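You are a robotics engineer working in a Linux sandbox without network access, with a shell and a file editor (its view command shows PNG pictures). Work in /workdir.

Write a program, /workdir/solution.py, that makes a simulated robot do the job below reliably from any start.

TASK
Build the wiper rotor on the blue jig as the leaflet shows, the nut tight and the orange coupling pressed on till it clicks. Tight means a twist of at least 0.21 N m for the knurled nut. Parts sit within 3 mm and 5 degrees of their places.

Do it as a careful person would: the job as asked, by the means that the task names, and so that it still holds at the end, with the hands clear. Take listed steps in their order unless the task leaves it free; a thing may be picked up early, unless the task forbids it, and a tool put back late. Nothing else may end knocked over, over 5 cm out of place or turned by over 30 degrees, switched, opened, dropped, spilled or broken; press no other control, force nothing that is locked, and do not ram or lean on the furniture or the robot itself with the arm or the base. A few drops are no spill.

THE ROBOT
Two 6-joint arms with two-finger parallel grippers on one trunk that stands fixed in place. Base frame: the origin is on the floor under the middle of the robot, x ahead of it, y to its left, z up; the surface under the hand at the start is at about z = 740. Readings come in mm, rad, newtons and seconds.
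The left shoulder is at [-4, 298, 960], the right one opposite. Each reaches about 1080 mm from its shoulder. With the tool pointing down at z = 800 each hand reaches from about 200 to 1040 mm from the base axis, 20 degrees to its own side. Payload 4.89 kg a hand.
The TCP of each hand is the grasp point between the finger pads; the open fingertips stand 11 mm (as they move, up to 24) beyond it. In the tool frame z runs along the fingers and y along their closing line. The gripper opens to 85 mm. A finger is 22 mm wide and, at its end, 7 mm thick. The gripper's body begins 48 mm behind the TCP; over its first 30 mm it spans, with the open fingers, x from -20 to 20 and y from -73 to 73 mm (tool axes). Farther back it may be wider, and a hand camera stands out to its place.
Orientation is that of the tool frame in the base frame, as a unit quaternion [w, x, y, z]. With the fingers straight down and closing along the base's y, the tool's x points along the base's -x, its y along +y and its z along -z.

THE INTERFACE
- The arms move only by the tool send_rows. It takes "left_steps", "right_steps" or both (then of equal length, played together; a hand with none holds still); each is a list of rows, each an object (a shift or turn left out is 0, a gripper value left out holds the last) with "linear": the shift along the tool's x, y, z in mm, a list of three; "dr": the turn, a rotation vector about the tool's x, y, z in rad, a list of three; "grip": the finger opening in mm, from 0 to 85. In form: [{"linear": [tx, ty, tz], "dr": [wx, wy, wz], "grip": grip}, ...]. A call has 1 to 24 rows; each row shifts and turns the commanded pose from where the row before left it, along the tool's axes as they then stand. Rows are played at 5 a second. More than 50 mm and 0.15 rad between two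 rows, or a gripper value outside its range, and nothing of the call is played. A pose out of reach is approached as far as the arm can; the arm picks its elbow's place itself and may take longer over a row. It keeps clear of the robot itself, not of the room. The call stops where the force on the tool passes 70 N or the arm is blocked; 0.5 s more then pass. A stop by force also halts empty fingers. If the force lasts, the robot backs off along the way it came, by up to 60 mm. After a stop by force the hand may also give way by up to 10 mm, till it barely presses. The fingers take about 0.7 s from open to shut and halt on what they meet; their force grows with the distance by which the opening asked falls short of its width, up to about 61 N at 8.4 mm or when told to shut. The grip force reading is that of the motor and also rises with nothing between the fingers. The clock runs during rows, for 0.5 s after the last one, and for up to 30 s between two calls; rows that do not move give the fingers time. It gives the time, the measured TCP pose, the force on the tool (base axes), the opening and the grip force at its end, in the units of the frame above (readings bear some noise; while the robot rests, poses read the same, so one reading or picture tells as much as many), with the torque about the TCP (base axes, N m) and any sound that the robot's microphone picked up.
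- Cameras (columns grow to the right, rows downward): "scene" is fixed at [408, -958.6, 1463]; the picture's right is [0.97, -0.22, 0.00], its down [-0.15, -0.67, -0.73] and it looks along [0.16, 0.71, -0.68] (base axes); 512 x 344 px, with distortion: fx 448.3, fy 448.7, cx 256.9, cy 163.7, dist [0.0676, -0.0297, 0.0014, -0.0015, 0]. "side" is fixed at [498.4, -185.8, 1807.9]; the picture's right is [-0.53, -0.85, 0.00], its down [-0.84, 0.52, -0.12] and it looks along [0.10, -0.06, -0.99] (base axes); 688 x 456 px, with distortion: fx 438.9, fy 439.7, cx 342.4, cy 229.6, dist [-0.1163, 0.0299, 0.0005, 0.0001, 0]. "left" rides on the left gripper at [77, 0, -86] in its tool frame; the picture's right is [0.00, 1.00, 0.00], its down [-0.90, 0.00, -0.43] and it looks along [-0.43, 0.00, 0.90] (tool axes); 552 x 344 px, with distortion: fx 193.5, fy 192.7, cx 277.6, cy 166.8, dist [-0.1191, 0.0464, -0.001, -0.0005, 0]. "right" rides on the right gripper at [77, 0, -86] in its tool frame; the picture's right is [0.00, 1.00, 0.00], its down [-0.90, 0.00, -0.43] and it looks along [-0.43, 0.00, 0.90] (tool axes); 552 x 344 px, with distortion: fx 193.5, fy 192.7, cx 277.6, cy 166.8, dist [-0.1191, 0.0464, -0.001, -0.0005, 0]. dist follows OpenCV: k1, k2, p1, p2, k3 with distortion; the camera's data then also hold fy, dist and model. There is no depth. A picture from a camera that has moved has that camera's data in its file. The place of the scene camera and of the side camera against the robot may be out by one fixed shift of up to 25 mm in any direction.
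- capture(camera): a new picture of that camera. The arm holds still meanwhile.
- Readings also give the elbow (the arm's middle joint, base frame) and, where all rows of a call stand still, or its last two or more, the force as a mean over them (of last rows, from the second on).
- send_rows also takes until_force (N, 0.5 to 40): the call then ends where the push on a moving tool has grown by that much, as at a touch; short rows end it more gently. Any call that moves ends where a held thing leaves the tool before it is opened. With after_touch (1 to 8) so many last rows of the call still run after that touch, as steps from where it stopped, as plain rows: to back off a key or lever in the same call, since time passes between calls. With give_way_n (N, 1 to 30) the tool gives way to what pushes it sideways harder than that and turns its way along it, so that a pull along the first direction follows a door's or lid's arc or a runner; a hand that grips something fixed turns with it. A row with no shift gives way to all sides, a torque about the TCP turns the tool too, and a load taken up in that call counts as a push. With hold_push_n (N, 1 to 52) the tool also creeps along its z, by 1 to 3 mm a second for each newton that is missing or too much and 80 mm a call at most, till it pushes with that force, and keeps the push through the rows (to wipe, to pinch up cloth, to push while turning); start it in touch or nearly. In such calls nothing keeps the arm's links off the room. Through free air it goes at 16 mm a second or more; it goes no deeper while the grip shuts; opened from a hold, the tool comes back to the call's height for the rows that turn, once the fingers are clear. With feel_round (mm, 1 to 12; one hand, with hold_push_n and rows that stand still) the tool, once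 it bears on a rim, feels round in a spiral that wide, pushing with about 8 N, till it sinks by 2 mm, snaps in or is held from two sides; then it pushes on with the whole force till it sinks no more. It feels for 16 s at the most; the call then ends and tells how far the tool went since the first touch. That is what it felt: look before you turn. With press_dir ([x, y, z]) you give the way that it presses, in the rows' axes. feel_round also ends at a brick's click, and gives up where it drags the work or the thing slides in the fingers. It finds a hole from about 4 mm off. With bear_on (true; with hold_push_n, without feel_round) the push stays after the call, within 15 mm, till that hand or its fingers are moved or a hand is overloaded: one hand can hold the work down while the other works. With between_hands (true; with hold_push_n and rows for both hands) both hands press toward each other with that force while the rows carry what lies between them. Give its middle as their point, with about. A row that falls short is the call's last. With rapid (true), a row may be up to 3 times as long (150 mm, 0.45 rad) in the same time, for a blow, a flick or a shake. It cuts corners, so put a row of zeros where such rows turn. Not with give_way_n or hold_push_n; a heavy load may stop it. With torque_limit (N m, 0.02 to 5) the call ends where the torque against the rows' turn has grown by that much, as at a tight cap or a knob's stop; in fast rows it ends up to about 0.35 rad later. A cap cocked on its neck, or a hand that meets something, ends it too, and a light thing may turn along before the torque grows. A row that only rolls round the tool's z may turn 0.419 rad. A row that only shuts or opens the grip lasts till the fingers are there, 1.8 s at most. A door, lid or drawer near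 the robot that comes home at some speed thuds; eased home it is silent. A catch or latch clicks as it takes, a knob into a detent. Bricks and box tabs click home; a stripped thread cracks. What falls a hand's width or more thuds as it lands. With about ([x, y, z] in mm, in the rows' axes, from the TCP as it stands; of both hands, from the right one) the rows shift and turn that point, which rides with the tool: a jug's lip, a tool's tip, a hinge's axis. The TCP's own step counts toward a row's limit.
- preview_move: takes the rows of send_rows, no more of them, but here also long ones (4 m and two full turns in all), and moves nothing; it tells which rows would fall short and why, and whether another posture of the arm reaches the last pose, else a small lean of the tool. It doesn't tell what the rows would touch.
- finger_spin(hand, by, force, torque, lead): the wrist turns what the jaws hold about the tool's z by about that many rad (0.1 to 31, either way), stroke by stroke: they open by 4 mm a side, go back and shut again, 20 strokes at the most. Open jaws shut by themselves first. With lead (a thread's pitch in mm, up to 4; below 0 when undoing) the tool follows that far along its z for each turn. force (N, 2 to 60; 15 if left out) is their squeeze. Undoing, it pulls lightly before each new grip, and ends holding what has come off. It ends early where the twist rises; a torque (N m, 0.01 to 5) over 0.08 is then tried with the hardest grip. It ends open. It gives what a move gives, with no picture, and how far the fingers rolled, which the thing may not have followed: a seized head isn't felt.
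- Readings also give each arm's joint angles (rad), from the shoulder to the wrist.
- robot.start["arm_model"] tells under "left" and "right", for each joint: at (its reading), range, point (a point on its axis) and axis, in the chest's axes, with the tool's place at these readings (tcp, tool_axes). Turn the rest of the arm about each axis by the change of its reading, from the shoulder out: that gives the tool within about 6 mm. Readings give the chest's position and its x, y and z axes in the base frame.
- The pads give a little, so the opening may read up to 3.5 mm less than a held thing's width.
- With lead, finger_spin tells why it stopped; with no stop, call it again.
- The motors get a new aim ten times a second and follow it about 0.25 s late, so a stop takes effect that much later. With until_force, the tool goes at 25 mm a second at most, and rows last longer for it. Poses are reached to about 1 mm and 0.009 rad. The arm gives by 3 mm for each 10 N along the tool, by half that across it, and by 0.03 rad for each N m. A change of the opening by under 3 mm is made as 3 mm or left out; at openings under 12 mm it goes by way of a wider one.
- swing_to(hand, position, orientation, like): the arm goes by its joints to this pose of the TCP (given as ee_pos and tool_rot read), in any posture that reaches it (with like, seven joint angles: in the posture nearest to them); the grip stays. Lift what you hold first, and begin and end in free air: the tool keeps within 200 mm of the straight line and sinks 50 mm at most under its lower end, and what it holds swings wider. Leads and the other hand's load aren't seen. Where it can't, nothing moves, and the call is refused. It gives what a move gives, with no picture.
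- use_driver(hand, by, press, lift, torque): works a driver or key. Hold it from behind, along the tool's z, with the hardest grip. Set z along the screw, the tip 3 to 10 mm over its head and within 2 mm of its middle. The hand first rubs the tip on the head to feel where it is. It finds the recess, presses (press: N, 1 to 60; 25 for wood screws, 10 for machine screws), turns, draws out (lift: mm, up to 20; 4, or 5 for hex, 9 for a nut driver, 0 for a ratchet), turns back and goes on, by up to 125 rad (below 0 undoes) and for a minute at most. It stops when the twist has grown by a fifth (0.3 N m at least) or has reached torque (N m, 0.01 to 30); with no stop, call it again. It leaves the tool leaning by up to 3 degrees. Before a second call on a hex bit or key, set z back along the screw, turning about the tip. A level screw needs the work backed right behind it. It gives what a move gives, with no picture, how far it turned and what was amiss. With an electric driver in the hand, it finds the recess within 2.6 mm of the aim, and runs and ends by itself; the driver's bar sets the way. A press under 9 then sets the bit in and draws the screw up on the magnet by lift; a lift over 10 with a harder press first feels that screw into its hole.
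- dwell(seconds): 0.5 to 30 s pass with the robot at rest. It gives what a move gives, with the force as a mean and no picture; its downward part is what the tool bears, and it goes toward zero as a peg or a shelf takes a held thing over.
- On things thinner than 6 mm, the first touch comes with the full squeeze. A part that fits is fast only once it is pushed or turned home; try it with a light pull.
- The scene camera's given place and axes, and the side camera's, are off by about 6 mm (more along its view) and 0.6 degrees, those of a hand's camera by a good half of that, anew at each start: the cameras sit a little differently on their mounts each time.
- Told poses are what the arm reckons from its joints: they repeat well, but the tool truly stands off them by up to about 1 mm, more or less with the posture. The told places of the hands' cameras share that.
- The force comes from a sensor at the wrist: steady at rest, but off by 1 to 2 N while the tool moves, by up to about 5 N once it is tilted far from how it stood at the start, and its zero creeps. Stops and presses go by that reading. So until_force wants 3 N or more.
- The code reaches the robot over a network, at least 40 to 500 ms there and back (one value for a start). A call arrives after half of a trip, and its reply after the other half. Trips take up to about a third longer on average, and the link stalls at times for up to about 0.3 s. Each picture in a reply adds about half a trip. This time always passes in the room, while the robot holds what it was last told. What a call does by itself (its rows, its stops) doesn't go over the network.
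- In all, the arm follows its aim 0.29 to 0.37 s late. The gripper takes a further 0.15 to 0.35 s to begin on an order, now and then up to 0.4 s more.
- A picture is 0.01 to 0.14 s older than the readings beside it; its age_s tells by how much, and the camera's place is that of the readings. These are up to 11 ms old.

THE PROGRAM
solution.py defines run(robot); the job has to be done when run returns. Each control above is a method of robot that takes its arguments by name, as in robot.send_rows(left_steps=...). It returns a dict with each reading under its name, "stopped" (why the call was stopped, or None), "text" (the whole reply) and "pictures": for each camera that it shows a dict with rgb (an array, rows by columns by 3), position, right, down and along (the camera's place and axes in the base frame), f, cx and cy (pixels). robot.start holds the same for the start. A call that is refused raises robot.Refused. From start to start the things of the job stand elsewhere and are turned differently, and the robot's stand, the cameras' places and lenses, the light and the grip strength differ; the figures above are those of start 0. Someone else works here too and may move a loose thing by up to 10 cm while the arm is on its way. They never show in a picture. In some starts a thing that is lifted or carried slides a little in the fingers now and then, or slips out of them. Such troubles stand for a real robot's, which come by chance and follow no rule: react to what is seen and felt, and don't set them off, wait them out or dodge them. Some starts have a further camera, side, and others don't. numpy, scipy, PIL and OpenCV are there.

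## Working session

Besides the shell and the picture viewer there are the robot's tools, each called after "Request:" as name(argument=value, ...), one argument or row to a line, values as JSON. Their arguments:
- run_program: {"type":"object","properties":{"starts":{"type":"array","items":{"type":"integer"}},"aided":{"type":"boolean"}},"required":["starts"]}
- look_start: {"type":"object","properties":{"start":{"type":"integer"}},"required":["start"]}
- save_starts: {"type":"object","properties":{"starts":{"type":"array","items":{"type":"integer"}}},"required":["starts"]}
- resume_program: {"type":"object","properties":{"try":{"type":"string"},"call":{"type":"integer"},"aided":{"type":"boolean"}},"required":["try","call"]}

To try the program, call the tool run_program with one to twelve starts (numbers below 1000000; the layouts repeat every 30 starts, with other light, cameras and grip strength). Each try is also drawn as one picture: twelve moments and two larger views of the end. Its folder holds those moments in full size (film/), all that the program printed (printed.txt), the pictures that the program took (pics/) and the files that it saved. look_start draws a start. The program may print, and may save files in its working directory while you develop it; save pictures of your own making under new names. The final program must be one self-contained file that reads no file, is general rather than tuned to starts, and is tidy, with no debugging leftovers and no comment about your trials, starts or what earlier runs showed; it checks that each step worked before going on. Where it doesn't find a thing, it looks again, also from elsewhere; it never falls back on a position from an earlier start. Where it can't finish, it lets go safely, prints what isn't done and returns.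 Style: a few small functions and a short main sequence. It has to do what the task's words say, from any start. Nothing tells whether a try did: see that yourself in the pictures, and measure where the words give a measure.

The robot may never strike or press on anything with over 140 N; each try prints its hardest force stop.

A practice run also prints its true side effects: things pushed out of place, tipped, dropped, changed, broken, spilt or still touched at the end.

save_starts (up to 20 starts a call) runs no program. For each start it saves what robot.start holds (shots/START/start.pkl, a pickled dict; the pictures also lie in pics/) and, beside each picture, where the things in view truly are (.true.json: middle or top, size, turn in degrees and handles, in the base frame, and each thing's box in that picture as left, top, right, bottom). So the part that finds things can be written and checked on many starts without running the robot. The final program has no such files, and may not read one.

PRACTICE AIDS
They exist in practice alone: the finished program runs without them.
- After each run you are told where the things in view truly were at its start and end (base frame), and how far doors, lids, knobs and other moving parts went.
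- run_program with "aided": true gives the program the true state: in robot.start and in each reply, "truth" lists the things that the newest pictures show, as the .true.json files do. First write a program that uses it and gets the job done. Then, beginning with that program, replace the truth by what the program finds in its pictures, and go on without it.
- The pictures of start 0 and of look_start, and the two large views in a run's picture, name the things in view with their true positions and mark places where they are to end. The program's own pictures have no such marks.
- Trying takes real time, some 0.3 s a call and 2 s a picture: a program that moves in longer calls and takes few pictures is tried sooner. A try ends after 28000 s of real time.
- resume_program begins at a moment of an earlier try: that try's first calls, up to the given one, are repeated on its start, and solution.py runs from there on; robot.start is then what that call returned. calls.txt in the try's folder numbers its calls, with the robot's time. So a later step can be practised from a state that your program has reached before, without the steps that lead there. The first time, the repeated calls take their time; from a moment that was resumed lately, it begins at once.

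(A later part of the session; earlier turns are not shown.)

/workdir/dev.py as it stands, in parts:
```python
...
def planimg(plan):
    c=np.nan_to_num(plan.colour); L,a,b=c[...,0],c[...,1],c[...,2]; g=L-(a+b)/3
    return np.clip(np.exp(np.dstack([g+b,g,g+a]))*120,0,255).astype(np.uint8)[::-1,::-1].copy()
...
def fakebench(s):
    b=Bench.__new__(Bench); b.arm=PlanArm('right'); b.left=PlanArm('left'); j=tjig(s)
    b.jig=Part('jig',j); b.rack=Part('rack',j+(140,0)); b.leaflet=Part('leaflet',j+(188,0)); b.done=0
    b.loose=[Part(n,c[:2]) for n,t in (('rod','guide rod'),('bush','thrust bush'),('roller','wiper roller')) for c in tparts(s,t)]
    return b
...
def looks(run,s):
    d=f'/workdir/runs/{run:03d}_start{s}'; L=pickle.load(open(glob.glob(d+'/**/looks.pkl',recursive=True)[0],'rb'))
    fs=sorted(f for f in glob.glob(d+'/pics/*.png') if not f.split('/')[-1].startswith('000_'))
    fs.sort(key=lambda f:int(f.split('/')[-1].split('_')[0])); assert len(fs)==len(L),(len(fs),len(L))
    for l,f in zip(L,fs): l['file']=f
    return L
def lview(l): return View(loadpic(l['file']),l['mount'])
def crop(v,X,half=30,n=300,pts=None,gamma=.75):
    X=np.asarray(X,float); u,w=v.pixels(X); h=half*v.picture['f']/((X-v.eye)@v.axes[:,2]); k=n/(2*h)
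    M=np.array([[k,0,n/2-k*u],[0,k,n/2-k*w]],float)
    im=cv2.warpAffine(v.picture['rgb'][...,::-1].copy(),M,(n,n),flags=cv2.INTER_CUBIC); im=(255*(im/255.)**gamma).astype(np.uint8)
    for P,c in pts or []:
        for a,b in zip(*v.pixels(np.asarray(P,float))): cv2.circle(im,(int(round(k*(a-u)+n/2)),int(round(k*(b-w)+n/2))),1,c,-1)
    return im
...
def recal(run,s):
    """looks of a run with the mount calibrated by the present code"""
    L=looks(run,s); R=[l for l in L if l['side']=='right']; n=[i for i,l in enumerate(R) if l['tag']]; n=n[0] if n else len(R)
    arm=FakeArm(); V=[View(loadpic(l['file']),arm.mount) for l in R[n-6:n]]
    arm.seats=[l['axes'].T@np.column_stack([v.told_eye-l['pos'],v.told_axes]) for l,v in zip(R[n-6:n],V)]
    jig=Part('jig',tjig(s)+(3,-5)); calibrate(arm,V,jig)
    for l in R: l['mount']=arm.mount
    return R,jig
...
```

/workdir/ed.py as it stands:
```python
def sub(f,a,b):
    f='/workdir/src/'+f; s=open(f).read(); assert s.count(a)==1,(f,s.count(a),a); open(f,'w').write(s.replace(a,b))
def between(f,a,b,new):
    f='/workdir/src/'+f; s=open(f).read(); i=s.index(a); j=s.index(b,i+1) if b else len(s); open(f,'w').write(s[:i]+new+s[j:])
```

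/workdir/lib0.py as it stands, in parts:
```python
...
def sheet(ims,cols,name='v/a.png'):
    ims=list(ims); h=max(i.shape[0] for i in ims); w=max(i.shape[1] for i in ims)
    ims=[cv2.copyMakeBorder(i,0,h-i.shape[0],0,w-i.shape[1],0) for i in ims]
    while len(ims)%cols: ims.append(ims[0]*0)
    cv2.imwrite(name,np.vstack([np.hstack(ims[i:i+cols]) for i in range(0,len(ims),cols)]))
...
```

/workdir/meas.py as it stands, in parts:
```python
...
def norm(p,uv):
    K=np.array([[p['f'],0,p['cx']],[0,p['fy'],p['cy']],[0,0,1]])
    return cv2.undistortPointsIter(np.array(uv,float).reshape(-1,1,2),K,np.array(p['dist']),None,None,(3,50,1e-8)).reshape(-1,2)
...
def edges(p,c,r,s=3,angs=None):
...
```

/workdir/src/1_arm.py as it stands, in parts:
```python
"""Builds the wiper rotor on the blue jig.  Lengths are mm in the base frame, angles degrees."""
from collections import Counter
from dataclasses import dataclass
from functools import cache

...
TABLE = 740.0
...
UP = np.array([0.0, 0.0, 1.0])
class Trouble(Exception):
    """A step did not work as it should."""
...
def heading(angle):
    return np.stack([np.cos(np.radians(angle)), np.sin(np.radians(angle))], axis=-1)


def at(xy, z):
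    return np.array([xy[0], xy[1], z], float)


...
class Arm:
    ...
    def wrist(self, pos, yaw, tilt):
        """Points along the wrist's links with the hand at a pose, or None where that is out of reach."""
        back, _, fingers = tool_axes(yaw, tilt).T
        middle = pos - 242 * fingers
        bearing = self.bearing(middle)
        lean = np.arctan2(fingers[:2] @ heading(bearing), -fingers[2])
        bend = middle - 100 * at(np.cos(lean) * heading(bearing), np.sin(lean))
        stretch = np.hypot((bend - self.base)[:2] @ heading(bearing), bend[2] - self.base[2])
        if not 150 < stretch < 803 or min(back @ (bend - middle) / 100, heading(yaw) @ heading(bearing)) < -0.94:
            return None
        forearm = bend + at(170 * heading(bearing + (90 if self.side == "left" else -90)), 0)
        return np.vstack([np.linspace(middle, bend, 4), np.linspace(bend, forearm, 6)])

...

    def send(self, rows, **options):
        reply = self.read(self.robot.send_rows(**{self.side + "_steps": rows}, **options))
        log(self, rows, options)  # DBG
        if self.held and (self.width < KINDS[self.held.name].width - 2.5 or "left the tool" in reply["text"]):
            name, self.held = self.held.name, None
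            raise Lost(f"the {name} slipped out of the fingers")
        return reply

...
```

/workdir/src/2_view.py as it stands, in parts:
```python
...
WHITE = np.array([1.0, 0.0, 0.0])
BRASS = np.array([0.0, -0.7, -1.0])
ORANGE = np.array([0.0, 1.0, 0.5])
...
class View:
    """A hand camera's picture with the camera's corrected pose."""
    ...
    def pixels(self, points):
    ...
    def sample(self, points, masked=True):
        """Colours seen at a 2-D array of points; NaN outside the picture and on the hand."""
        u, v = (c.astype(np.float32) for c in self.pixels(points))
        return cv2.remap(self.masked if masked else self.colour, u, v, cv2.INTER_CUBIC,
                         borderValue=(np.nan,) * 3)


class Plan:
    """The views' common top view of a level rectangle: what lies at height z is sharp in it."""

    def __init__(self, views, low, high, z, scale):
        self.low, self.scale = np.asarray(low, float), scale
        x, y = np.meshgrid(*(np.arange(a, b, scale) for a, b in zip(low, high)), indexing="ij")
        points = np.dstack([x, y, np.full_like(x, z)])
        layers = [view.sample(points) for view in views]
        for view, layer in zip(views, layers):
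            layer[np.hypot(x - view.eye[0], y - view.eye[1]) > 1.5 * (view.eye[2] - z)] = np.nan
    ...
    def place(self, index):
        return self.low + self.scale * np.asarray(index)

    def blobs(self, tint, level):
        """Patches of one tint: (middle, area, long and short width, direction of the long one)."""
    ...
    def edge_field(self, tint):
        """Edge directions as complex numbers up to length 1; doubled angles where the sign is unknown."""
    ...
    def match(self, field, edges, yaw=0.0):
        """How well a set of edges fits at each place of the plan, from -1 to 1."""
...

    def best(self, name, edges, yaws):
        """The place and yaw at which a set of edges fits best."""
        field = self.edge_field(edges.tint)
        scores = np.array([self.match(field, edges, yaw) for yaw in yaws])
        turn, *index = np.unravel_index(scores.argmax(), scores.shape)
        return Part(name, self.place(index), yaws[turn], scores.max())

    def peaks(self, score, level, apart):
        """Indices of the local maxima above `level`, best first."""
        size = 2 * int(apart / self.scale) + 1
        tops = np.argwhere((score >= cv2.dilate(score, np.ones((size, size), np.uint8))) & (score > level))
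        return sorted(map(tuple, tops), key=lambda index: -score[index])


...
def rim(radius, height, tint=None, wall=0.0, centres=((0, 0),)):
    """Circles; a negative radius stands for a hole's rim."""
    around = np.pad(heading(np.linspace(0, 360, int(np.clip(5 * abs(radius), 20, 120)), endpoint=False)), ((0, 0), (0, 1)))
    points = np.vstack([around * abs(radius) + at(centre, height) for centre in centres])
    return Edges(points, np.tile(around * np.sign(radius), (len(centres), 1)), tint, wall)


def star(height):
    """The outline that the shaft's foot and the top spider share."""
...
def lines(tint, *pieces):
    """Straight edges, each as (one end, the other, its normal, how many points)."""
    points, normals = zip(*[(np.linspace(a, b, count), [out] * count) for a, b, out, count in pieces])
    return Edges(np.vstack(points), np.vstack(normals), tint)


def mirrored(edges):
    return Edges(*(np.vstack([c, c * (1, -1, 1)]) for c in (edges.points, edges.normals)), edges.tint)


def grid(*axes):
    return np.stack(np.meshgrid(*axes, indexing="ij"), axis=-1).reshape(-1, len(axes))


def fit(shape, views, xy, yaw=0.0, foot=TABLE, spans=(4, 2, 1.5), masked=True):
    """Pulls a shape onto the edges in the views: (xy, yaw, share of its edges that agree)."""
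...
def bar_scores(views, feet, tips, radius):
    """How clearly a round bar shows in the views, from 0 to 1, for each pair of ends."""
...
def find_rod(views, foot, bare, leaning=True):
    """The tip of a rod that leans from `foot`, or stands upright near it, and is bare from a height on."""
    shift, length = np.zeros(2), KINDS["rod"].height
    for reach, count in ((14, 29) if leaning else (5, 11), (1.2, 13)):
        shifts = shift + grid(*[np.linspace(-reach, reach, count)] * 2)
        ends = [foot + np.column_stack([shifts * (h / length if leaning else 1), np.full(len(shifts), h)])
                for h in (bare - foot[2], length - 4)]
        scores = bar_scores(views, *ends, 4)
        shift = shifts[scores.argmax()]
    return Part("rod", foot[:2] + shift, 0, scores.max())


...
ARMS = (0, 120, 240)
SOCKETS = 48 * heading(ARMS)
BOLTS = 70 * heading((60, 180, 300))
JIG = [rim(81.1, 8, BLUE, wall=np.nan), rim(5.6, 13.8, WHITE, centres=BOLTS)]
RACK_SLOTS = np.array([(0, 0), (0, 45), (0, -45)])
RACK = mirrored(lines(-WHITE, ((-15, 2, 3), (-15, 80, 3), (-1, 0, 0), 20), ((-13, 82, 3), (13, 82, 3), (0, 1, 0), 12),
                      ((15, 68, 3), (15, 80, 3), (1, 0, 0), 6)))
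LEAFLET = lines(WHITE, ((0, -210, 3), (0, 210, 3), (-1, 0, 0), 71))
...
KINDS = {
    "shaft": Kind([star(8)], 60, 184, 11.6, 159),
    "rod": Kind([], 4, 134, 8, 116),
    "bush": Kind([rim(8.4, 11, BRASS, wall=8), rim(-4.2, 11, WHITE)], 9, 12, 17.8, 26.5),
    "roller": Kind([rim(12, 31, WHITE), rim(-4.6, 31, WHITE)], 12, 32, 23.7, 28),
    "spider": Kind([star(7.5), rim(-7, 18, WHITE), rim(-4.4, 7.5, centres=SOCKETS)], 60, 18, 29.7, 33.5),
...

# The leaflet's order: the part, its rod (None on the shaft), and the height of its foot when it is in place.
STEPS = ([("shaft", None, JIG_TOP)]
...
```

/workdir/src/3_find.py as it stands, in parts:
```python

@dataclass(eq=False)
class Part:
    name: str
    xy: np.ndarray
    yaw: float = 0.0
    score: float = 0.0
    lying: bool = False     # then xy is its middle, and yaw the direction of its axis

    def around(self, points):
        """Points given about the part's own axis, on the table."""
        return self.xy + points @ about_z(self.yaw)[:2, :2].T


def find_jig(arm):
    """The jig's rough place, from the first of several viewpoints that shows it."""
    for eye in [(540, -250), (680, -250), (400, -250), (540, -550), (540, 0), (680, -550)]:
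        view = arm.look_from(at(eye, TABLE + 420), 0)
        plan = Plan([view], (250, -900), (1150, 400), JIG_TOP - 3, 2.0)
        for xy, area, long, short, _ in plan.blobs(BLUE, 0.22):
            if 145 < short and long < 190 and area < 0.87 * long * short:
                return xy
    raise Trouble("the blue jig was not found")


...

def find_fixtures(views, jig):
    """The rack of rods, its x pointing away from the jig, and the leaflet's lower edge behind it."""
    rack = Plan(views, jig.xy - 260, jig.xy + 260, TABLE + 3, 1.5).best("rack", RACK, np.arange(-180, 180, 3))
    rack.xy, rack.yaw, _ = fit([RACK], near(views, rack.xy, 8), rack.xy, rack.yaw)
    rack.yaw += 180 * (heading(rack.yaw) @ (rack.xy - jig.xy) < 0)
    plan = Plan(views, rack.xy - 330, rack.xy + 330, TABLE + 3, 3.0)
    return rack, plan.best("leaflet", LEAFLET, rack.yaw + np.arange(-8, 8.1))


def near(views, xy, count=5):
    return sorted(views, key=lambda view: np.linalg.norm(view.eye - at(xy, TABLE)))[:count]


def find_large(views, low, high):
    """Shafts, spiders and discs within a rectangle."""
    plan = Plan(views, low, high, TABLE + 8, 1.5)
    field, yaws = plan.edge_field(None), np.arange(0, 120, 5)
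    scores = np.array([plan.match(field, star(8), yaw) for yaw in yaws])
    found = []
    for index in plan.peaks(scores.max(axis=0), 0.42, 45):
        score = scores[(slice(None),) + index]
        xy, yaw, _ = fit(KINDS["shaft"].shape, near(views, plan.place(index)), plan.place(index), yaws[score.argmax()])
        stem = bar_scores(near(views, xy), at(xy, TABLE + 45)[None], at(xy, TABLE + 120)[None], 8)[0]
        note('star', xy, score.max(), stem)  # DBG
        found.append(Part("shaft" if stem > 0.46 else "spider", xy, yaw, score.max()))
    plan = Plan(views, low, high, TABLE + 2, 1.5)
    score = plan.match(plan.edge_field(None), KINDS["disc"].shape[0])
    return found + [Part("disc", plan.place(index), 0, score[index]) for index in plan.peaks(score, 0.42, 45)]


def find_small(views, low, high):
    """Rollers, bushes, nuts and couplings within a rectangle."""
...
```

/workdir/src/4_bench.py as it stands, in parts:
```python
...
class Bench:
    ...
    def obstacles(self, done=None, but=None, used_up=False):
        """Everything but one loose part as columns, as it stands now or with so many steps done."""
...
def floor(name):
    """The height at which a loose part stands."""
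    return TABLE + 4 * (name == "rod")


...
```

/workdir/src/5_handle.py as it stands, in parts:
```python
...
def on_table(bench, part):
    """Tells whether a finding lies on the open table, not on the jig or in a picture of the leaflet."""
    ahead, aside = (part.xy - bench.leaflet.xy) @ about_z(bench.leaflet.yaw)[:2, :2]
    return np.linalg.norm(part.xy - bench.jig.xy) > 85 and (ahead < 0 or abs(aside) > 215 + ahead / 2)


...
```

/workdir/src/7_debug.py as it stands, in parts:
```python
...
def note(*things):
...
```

View /workdir/v/a.png

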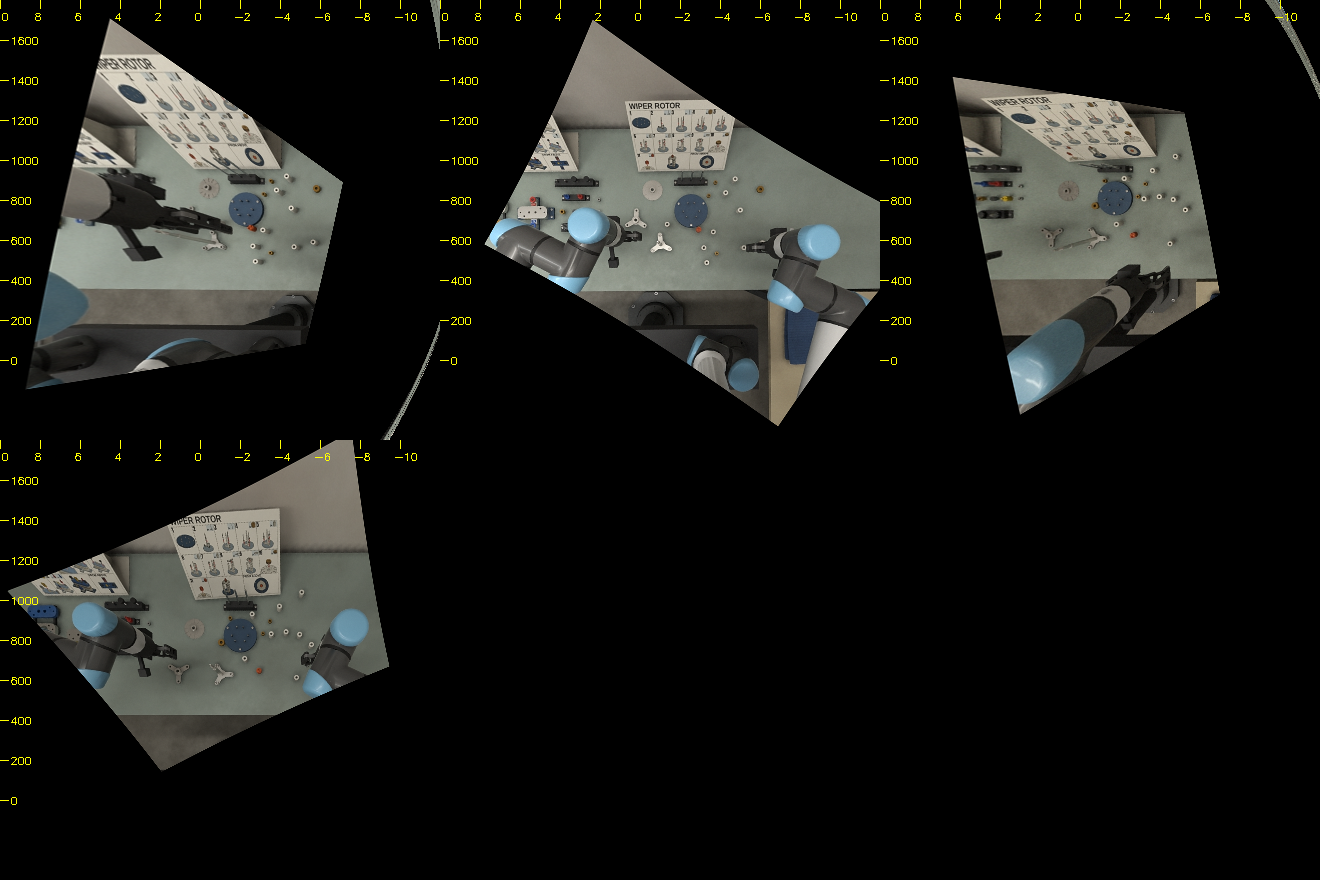

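```bash
cd /workdir && cp -r src src_ctx4 && cat > t28.py <<'E'
from dev import *
from copy import copy
import time
def oblong(length, width, tint=None):
    x, y, z = length / 2, width / 2, width / 2
    return mirrored(lines(tint, ((1 - x, y, z), (x - 1, y, z), (0, 1, 0), int(length // 2.5) + 3),
                          *[((s * x, 1, z), (s * x, y - 1.5, z), (s, 0, 0), int(width // 5) + 1) for s in (-1, 1)]))
SIDE={'roller':oblong(33,23,WHITE),'bush':oblong(13,17,BRASS),'rod':oblong(133,7),'nut':oblong(13,30,BRASS),'coupling':oblong(25,25,ORANGE)}
def without(view, obstacles):
    ring = np.pad(heading(np.arange(0, 360, 30)), ((0, 0), (0, 1)))
    tops = obstacles[:, None, [0, 1, 3]] + ring * (obstacles[:, None, 2:3] + 1)
    corners = np.dstack(view.pixels(np.hstack([tops, tops * (1, 1, 0) + TABLE * UP]))).round().astype(np.int32)
    mask, view = np.zeros(view.colour.shape[:2], np.uint8), copy(view)
    for outline in corners:
        cv2.fillConvexPoly(mask, cv2.convexHull(outline), 1)
    view.masked = np.where(mask[..., None] > 0, np.float32(np.nan), view.masked)
    return view
TN={'guide rod':'rod','wiper roller':'roller','thrust bush':'bush'}
def case(run,s,done):
    L=looks(run,s); R,jig=recal(run,s)
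    idx=[i for i,l in enumerate(R) if l['tag'] and l['tag'][0]=='survey'][-14:]; V=[lview(R[i]) for i in idx]
    first=[i for i,l in enumerate(R) if l['tag']][0]
    b=fakebench(s); b.jig=jig; b.done=done; b.rack,b.leaflet=find_fixtures([lview(l) for l in R[first-6:first]],jig)
    low,high=jig.xy-(330,520),jig.xy+(300,470)
    found=[find_rod(near(V, xy, 8), at(xy, floor("rod")), TABLE + 50, leaning=False) for xy in b.rack.around(RACK_SLOTS)]
    found=[r for r in found if r.score>.52]+find_large(V,low,high)+find_small(V,low,high)
    b.loose=[p for p in found if on_table(b,p)]
    F={}
    for i in idx:
        for t in R[i]['truth']:
            if t['tilt']>45: F[tuple(t['centre'])]=t
    C=[lview(l) for l in R if l['tag'] and l['tag'][0]=='close']
    return b,V,C,list(F.values())
if __name__=='__main__':
    cases={k:case(*k) for k in [(17,11,0),(17,9,0),(17,13,0),(19,1,13),(19,26,15),(19,6,0)]}
    for b,V,C,F in cases.values():
        for v in V+C: v.colour=v.colour.astype(np.float16); v.masked=v.masked.astype(np.float16)
    pickle.dump({k:(dict(b.__dict__,arm=None,left=None),[(v.picture,v.eye,v.axes) for v in V],[(v.picture,v.eye,v.axes) for v in C],F) for k,(b,V,C,F) in cases.items()},open('cases.pkl','wb'))
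    for k,(b,V,C,F) in cases.items():
        print(k)
        for p in b.loose:
            if p.name in('bush','nut','coupling'): print('   ',p.name,p.xy,round(p.score,2),'LYING' if any(np.linalg.norm(p.xy-t['centre'][:2])<10 for t in F) else '')
E
time python3 t28.py
```

```text
(17, 11, 0)
    bush [ 701.47 -178.09] 0.57 
    bush [ 628.83 -442.05] 0.55 
    bush [ 555.85 -494.62] 0.23 LYING
    nut [ 509.24 -431.85] 0.74 
    coupling [ 699.98 -621.28] 0.41 
(17, 9, 0)
    bush [ 766.93 -197.08] 0.5 
    bush [ 649.92 -294.13] 0.51 
    bush [ 617.47 -412.44] 0.23 LYING
    nut [ 567.16 -288.91] 0.67 
    coupling [ 861.92 -524.37] 0.53 
(17, 13, 0)
    bush [ 803.48 -467.75] 0.21 LYING
    bush [ 767.   -207.56] 0.49 
    bush [ 762.08 -368.16] 0.43 
    coupling [ 602.02 -366.67] 0.35 
(19, 1, 13)
    nut [ 704.14 -422.5 ] 0.63 
    coupling [ 720.93 -525.72] 0.81 
(19, 26, 15)
    nut [ 850.93 -479.72] 0.66 
    coupling [ 725.39 -349.42] 0.75 
(19, 6, 0)
    bush [ 894.81 -344.83] 0.49 
    bush [ 834.35 -310.44] 0.52 
    bush [765.79 -36.23] 0.6 
    nut [775.75  41.23] 0.48 
    coupling [ 650.18 -291.64] 0.65 
real	0m34.103s
user	0m35.007s
sys	0m2.028s
```

```bash
cd /workdir && cat > t29.py <<'E'
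from t28 import *
def load():
    out={}
    for k,(d,V,C,F) in pickle.load(open('cases.pkl','rb')).items():
        b=fakebench(k[1]); b.__dict__.update({a:x for a,x in d.items() if x is not None})
        def mk(p,e,a):
            v=View(p,np.zeros(6)); v.eye,v.axes=e,a; return v
        yield k,(b,[mk(*v) for v in V],[mk(*v) for v in C],F)
if __name__=='__main__':
  ims=[]
  for k,(b,V,C,F) in load():
    cp=[p for p in b.loose if p.name=='coupling'][0]
    ims.append(cv2.resize(planimg(Plan(near(V,cp.xy),cp.xy-30,cp.xy+30,TABLE+18,.4)),(200,200))); ims.append(crop(near(V+C,cp.xy)[0],at(cp.xy,TABLE+15),30,200))
    b.loose=[p for p in b.loose if p.score>.33]
    t0=time.time(); ob=b.obstacles(); ob=ob[ob[:,2]<80]; ob=ob[~((ob[:,2]==44))]
    M=[without(v,ob) for v in V]
    print(k,'mask',round(time.time()-t0,1))
    for name in ('roller','bush','rod'):
        e=SIDE[name]; plan=Plan(M,b.jig.xy-(395,600),b.jig.xy+(330,470),TABLE+KINDS[name].radius+3,1.5)
        field=plan.edge_field(e.tint); yaws=np.arange(0,180,3 if name=='rod' else 15)
        sc=np.array([plan.match(field,e,y) for y in yaws]); top=sc.max(0)
        res=[]
        for i in plan.peaks(top,.2,30)[:5]:
            xy=plan.place(i); t=[t for t in F if TN[t['name']]==name and np.linalg.norm(xy-t['centre'][:2])<20]
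            res.append('%.2f'%top[i]+(' T%s y%+d'%(np.round(xy-t[0]['centre'][:2]),(yaws[sc[(slice(None),)+i].argmax()]-t[0]['yaw'])%180-90) if t else ' @%d,%d'%tuple(xy-b.jig.xy)))
        print('  ',name,len([t for t in F if TN[t['name']]==name]),res,round(time.time()-t0,1))
    if k==(19,26,15): big=planimg(plan)
  sheet(ims,6); cv2.imwrite('v/b.png',big)
E
time python3 t29.py
```

```text
(17, 11, 0) mask 0.0
   roller 2 ['0.84 T[-2. -1.] y+5', '0.81 T[-1.  1.] y-4', '0.61 @-383,-150', '0.53 @91,-1', '0.52 @-378,-46'] 0.9
   bush 1 ['0.80 T[0. 1.] y-4', '0.40 @-384,-508', '0.35 @-386,-462', '0.34 @-386,-399', '0.25 @-384,232'] 1.6
   rod 1 ['0.72 @-383,300', '0.72 @-383,-477', '0.61 T[-2. -0.] y+0', '0.42 @-380,-61', '0.42 @-381,-99'] 3.9
(17, 9, 0) mask 0.0
   roller 2 ['0.86 T[-2.  2.] y+7', '0.82 T[-2.  2.] y+4', '0.50 @43,-3', '0.47 @77,49', '0.45 @88,-33'] 0.8
   bush 1 ['0.79 T[-0.  0.] y+0', '0.40 @-384,-486', '0.40 @-383,-448', '0.28 @-384,-408', '0.23 @136,447'] 1.5
   rod 0 ['0.67 @-383,-471', '0.64 @-381,125', '0.60 @-383,197', '0.53 @-383,357', '0.52 @-384,298'] 3.8
(17, 13, 0) mask 0.0
   roller 0 ['0.44 @80,45', '0.41 @128,-247', '0.41 @47,-25', '0.37 @-362,78', '0.35 @-363,-423'] 0.8
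   bush 1 ['0.82 T[-2.  1.] y+1', '0.64 @148,127', '0.40 @-384,-451', '0.36 @-384,-402'] 1.5
   rod 1 ['0.74 @-383,-468', '0.71 T[0. 1.] y+4', '0.62 @-383,129', '0.60 @-383,30', '0.60 @-384,199'] 3.8
(19, 1, 13) mask 0.0
   roller 3 ['0.88 T[-4. -1.] y+0', '0.85 T[-1. -2.] y+6', '0.84 T[-4. -1.] y+4', '0.63 @91,-4', '0.43 @-360,-28'] 0.8
   bush 0 ['0.42 @-384,-505', '0.41 @-384,-451', '0.39 @-384,-400'] 1.5
   rod 0 ['0.73 @-383,-456', '0.73 @-384,193', '0.60 @-383,345', '0.46 @-381,-109', '0.37 @1,-82'] 3.9
(19, 26, 15) mask 0.0
   roller 1 ['0.90 T[-2.  2.] y+3', '0.60 @89,25', '0.42 @-357,-83', '0.39 @-362,-418', '0.38 @-359,-463'] 0.8
   bush 0 ['0.33 @-384,-480', '0.32 @-386,-400', '0.23 @71,-49', '0.21 @-17,-86'] 1.5
   rod 0 ['0.71 @-383,-465', '0.62 @-383,82', '0.60 @-383,-4', '0.59 @-383,-49', '0.53 @-384,-203'] 3.8
(19, 6, 0) mask 0.0
   roller 0 ['0.55 @94,15', '0.41 @-362,-463', '0.40 @-15,96', '0.39 @-366,-415', '0.38 @52,-16'] 0.8
   bush 0 ['0.38 @-383,-492', '0.30 @-383,-402', '0.21 @-9,85', '0.21 @73,-51', '0.20 @88,18'] 1.5
   rod 3 ['0.79 T[-1.  3.] y+1', '0.72 @-381,-457', '0.69 T[1. 1.] y+0', '0.58 T[1. 2.] y-1', '0.57 @-383,127'] 3.8
real	0m24.685s
user	0m24.459s
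sys	0m1.601s
```

View /workdir/v/a.png

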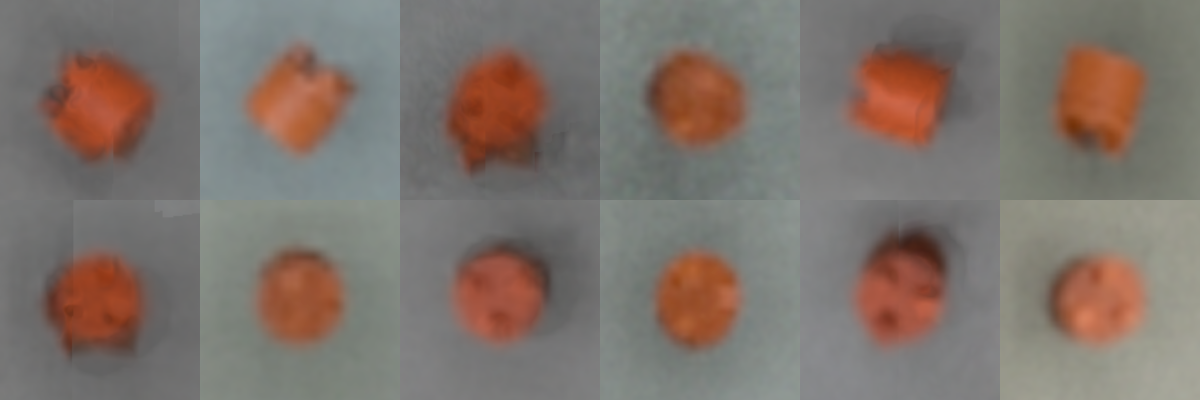

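View /workdir/v/b.png

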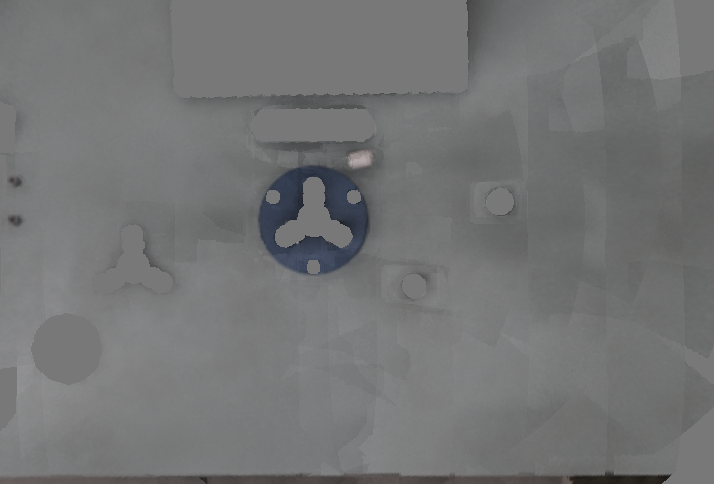

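```bash
cd /workdir && python3 - <<'E'
from ed import *
# ---- arm
sub('1_arm.py','from collections import Counter\n','from collections import Counter\nfrom copy import copy\n')
sub('1_arm.py','150 < stretch','172 < stretch')
sub('1_arm.py','self.width < KINDS[self.held.name].width - 2.5','self.width < self.held.width - 2.5')
sub('1_arm.py','''    def send(self, rows, **options):
''','''    def send(self, rows, **options):
        torture(self, rows, options)  # DBG
''')
# ---- view
sub('2_view.py','''        return cv2.remap(self.masked if masked else self.colour, u, v, cv2.INTER_CUBIC,
                         borderValue=(np.nan,) * 3)
''','''        return cv2.remap(self.masked if masked else self.colour, u, v, cv2.INTER_CUBIC,
                         borderValue=(np.nan,) * 3)

    def without(self, obstacles):
        """This view with some columns masked out."""
        ring = np.pad(heading(np.arange(0, 360, 30)), ((0, 0), (0, 1)))
        tops = obstacles[:, None, [0, 1, 3]] + ring * (obstacles[:, None, 2:3] + 1)
        mask, view = np.zeros(self.colour.shape[:2], np.uint8), copy(self)
        for corners in np.dstack(self.pixels(np.hstack([tops, tops * (1, 1, 0) + TABLE * UP]))):
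            cv2.fillConvexPoly(mask, cv2.convexHull(corners.round().astype(np.int32)), 1)
        view.masked = np.where(mask[..., None] > 0, np.float32(np.nan), self.masked)
        return view
''')
between('2_view.py','    def best(self, name','    def peaks(','''    def search(self, name, edges, yaws, level):
        """The places and yaws at which a set of edges fits better than `level`, best first."""
        field = self.edge_field(edges.tint)
        scores = np.stack([self.match(field, edges, yaw) for yaw in yaws], axis=2)
        return [Part(name, self.place(index), yaws[scores[index].argmax()], scores[index].max())
                for index in self.peaks(scores.max(axis=2), level, 40)]

''')
sub('2_view.py','''def grid(*axes):''','''def oblong(length, width, tint=None):
    """The outline of a lying cylinder, its axis along x."""
    x, y = length / 2, width / 2
    return mirrored(lines(tint, ((1 - x, y, y), (x - 1, y, y), (0, 1, 0), int(length // 2.5) + 3),
                          *[((s * x, 1, y), (s * x, y - 1.5, y), (s, 0, 0), int(width // 5) + 1) for s in (-1, 1)]))


def grid(*axes):''')
between('2_view.py','@dataclass\nclass Kind','# The leaflet\'s order','''@dataclass
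class Kind:
    shape: list
    radius: float
    height: float
    width: float        # between the fingers
    hang: float         # from the TCP down to the part's foot
    side: Edges = None  # its outline when it lies
    proud: float = 0.0  # how far over its place it first comes to rest


KINDS = {
    "shaft": Kind([star(8)], 60, 184, 11.6, 159),
    "rod": Kind([], 4, 134, 8, 116, oblong(133, 7)),
    "bush": Kind([rim(8.4, 11, BRASS, wall=8), rim(-4.2, 11, WHITE)], 9, 12, 17.8, 26.5, oblong(13, 17, BRASS)),
    "roller": Kind([rim(12, 31, WHITE), rim(-4.6, 31, WHITE)], 12, 32, 23.7, 28, oblong(33, 23, WHITE)),
    "spider": Kind([star(7.5), rim(-7, 18, WHITE), rim(-4.4, 7.5, centres=SOCKETS)], 60, 18, 29.7, 33.5),
    "disc": Kind([rim(49.4, 2), rim(-7, 13, WHITE)], 50, 13, 27.4, 28),
    "nut": Kind([rim(15.2, 11, BRASS, wall=8), rim(-6.6, 11, WHITE)], 16, 12, 31.6, 26, oblong(13, 30, BRASS), 10),
    "coupling": Kind([rim(12.7, 19.5, ORANGE, wall=17.5)], 13, 27, 25.7, 29, oblong(25, 25, ORANGE), 9),
}

''')
sub('2_view.py','''BOLTS = 70 * heading((60, 180, 300))
''','''BOLTS = 70 * heading((60, 180, 300))
PINS = np.vstack([36 * heading(ARMS) + side * heading(np.add(ARMS, 90)) for side in (-15.5, 15.5)])
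''')
sub('2_view.py','''    return Part("rod", foot[:2] + shift, 0, scores.max())''','''    return Part("rod", foot[:2] + shift, 0, scores.max(), foot[2])''')
sub('2_view.py','''RACK = mirrored(''','''RACK_FLOOR = TABLE + 4
RACK = mirrored(''')
# ---- find
sub('3_find.py','''    lying: bool = False     # then xy is its middle, and yaw the direction of its axis
''','''    floor: float = TABLE
    pose: str = "upright"   # or "inverted", or "lying": then xy is its middle, and yaw points from its foot to its top
''')
between('3_find.py','def find_fixtures','def near(','''def find_fixtures(views, jig):
    """The rack of rods, its x pointing away from the jig, and the leaflet's lower edge behind it."""
    plan = Plan(views, jig.xy - 260, jig.xy + 260, TABLE + 3, 1.5)
    for rack in plan.search("rack", RACK, np.arange(-180, 180, 3), 0.6):
        rack.xy, rack.yaw, _ = fit([RACK], near(views, rack.xy, 8), rack.xy, rack.yaw)
        rack.yaw += 180 * (heading(rack.yaw) @ (rack.xy - jig.xy) < 0)
        plan = Plan(views, rack.xy - 330, rack.xy + 330, TABLE + 3, 3.0)
        for leaflet in plan.search("leaflet", LEAFLET, rack.yaw + np.arange(-8, 8.1), 0.6):
            return rack, leaflet
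    raise Trouble("the rack or the leaflet was not found")


''')
between('3_find.py','def find_large',None,'''def has_stem(views, xy, floor):
    """Tells a shaft from a spider, or from nothing."""
    stem = bar_scores(near(views, xy), at(xy, floor + 45)[None], at(xy, floor + 120)[None], 8)[0]
    note('stem', xy, stem)  # DBG
    return stem > 0.46


def find_large(views, low, high):
    """Shafts, spiders and discs within a rectangle."""
    stars = Plan(views, low, high, TABLE + 8, 1.5).search("spider", star(8), np.arange(0, 120, 5), 0.42)
    for part in stars:
        part.xy, part.yaw, _ = fit(KINDS["shaft"].shape, near(views, part.xy), part.xy, part.yaw)
        part.name = "shaft" if has_stem(views, part.xy, TABLE) else "spider"
    return stars + Plan(views, low, high, TABLE + 2, 1.5).search("disc", KINDS["disc"].shape[0], [0], 0.42)


def find_small(views, low, high, floor=TABLE):
    """Rollers, bushes, nuts and couplings that may stand within a rectangle."""
    plan = Plan(views, low, high, floor + 32, 1.5)
    field = plan.edge_field(WHITE)
    score = np.minimum(*(plan.match(field, edges) for edges in KINDS["roller"].shape))
    found = [Part("roller", plan.place(index), 0, score[index]) for index in plan.peaks(score, 0.72, 15)]
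    plan = Plan(views, low, high, floor + 7, 1.5)
    for name, tint, level, least, most in [("bush", BRASS, 0.2, 11, 25), ("nut", BRASS, 0.2, 26, 42),
                                           ("coupling", ORANGE, 0.25, 20, 46)]:
        for xy, _, long, short, _ in plan.blobs(tint, level):
            if least < short and long < most:
                xy, _, share = fit(KINDS[name].shape, near(views, xy), xy, 0, floor)
                found.append(Part(name, xy, 0, share))
    return found


def find_lying(views, name, low, high, floor=TABLE):
    """Places within a rectangle where a part of that name may lie."""
    kind = KINDS[name]
    plan = Plan(views, low, high, floor + kind.radius + 2, 1.5 if max(high - low) > 300 else 1.0)
    return plan.search(name, kind.side, np.arange(0, 180, 3 if name == "rod" else 10), 0.45)
''')
E
cat > t30.py <<'E'
from t29 import *
for k,(b,V,C,F) in load():
    if not C: continue
    cp=[p for p in b.loose if p.name=='coupling'][0]
    T=[(TN[t['name']],np.array(t['centre'][:2]),t['yaw']+90,'L') for t in F]+[('coupling',cp.xy,0,'?')]+[(p.name,p.xy,0,'U') for p in b.loose if p.name in('bush','roller','nut')][::3]
    for name,xy,yaw,st in T:
        W=near(C+V,xy,3); kind=KINDS[name]; h=kind.height/2+25
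        c=find_lying(W,name,xy-h,xy+h); s='%s %s %-8s d%3d'%(k,st,name,np.mean([np.linalg.norm(v.eye[:2]-xy) for v in W]))
        if c:
            c=c[0]; p,y,sh=fit([kind.side],W,c.xy,c.yaw)
            s+=' lying %.2f share %.2f err %s yaw %+.1f'%(c.score,sh,np.round(p-xy,1),(y-yaw+90)%180-90)
        if kind.shape:
            p,_,sh=fit(kind.shape,W,xy); s+='  upright share %.2f'%sh
        print(s)
E
sed -i 's/floor("rod")/RACK_FLOOR/' t28.py; python3 t30.py
```

```text
(17, 11, 0) L rod      d 70 lying 0.66 share 0.47 err [-0.7  1.7] yaw -0.4
(17, 11, 0) L roller   d 55 lying 0.91 share 0.62 err [0.2 0.5] yaw -1.1  upright share 0.14
(17, 11, 0) L roller   d 56 lying 0.93 share 0.71 err [-0.6 -0.2] yaw -0.4  upright share 0.14
(17, 11, 0) L bush     d 56 lying 0.83 share 0.45 err [ 0.7 -0.1] yaw -0.2  upright share 0.21
(17, 11, 0) ? coupling d146 lying 0.85 share 0.41 err [-2.4  0.2] yaw -43.5  upright share 0.41
(17, 11, 0) U roller   d 73 lying 0.56 share 0.17 err [-4.4  3.9] yaw +3.9  upright share 0.61
(17, 11, 0) U roller   d 87 lying 0.50 share 0.22 err [-2.9 -8.6] yaw -87.9  upright share 0.81
(17, 11, 0) U roller   d126 lying 0.55 share 0.17 err [ 1.4 -4.5] yaw -26.4  upright share 0.83
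(17, 11, 0) U bush     d 56 lying 0.83 share 0.41 err [3.2 1.8] yaw +37.7  upright share 0.24
(17, 9, 0) L roller   d 39 lying 0.93 share 0.76 err [-0.3  1.3] yaw +0.1  upright share 0.22
(17, 9, 0) L bush     d 55 lying 0.80 share 0.34 err [0.7 0.1] yaw -0.6  upright share 0.24
(17, 9, 0) L roller   d 55 lying 0.92 share 0.71 err [-0.3  1.4] yaw +0.6  upright share 0.13
(17, 9, 0) ? coupling d190 lying 0.78 share 0.26 err [-0.4 -0.6] yaw +37.8  upright share 0.66
(17, 9, 0) U roller   d 57 lying 0.55 share 0.22 err [-4.3  3.8] yaw -1.8  upright share 0.77
(17, 9, 0) U roller   d100 lying 0.59 share 0.21 err [5.9 3.9] yaw +45.6  upright share 0.72
(17, 9, 0) U roller   d 83 lying 0.52 share 0.19 err [ 3.7 -0.6] yaw -10.6  upright share 0.61
(17, 9, 0) U bush     d 56 lying 0.79 share 0.34 err [-0.7 -1.4] yaw +44.1  upright share 0.21
(17, 13, 0) L rod      d 53 lying 0.85 share 0.44 err [0.9 0.6] yaw +0.7
(17, 13, 0) L bush     d 56 lying 0.83 share 0.41 err [-0.1 -0.5] yaw -0.9  upright share 0.23
(17, 13, 0) ? coupling d 78 lying 0.87 share 0.35 err [-0.1 -0.1] yaw +72.6  upright share 0.40
(17, 13, 0) U roller   d 79 lying 0.58 share 0.21 err [-2.6 -5.6] yaw -84.6  upright share 0.75
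(17, 13, 0) U roller   d 94 lying 0.54 share 0.22 err [1.9 3.9] yaw -47.7  upright share 0.72
(17, 13, 0) U roller   d114 lying 0.61 share 0.25 err [-0.2 -4.2] yaw -84.4  upright share 0.80
(17, 13, 0) U bush     d 55 lying 0.83 share 0.42 err [ 3.4 -0.8] yaw +48.2  upright share 0.22
```

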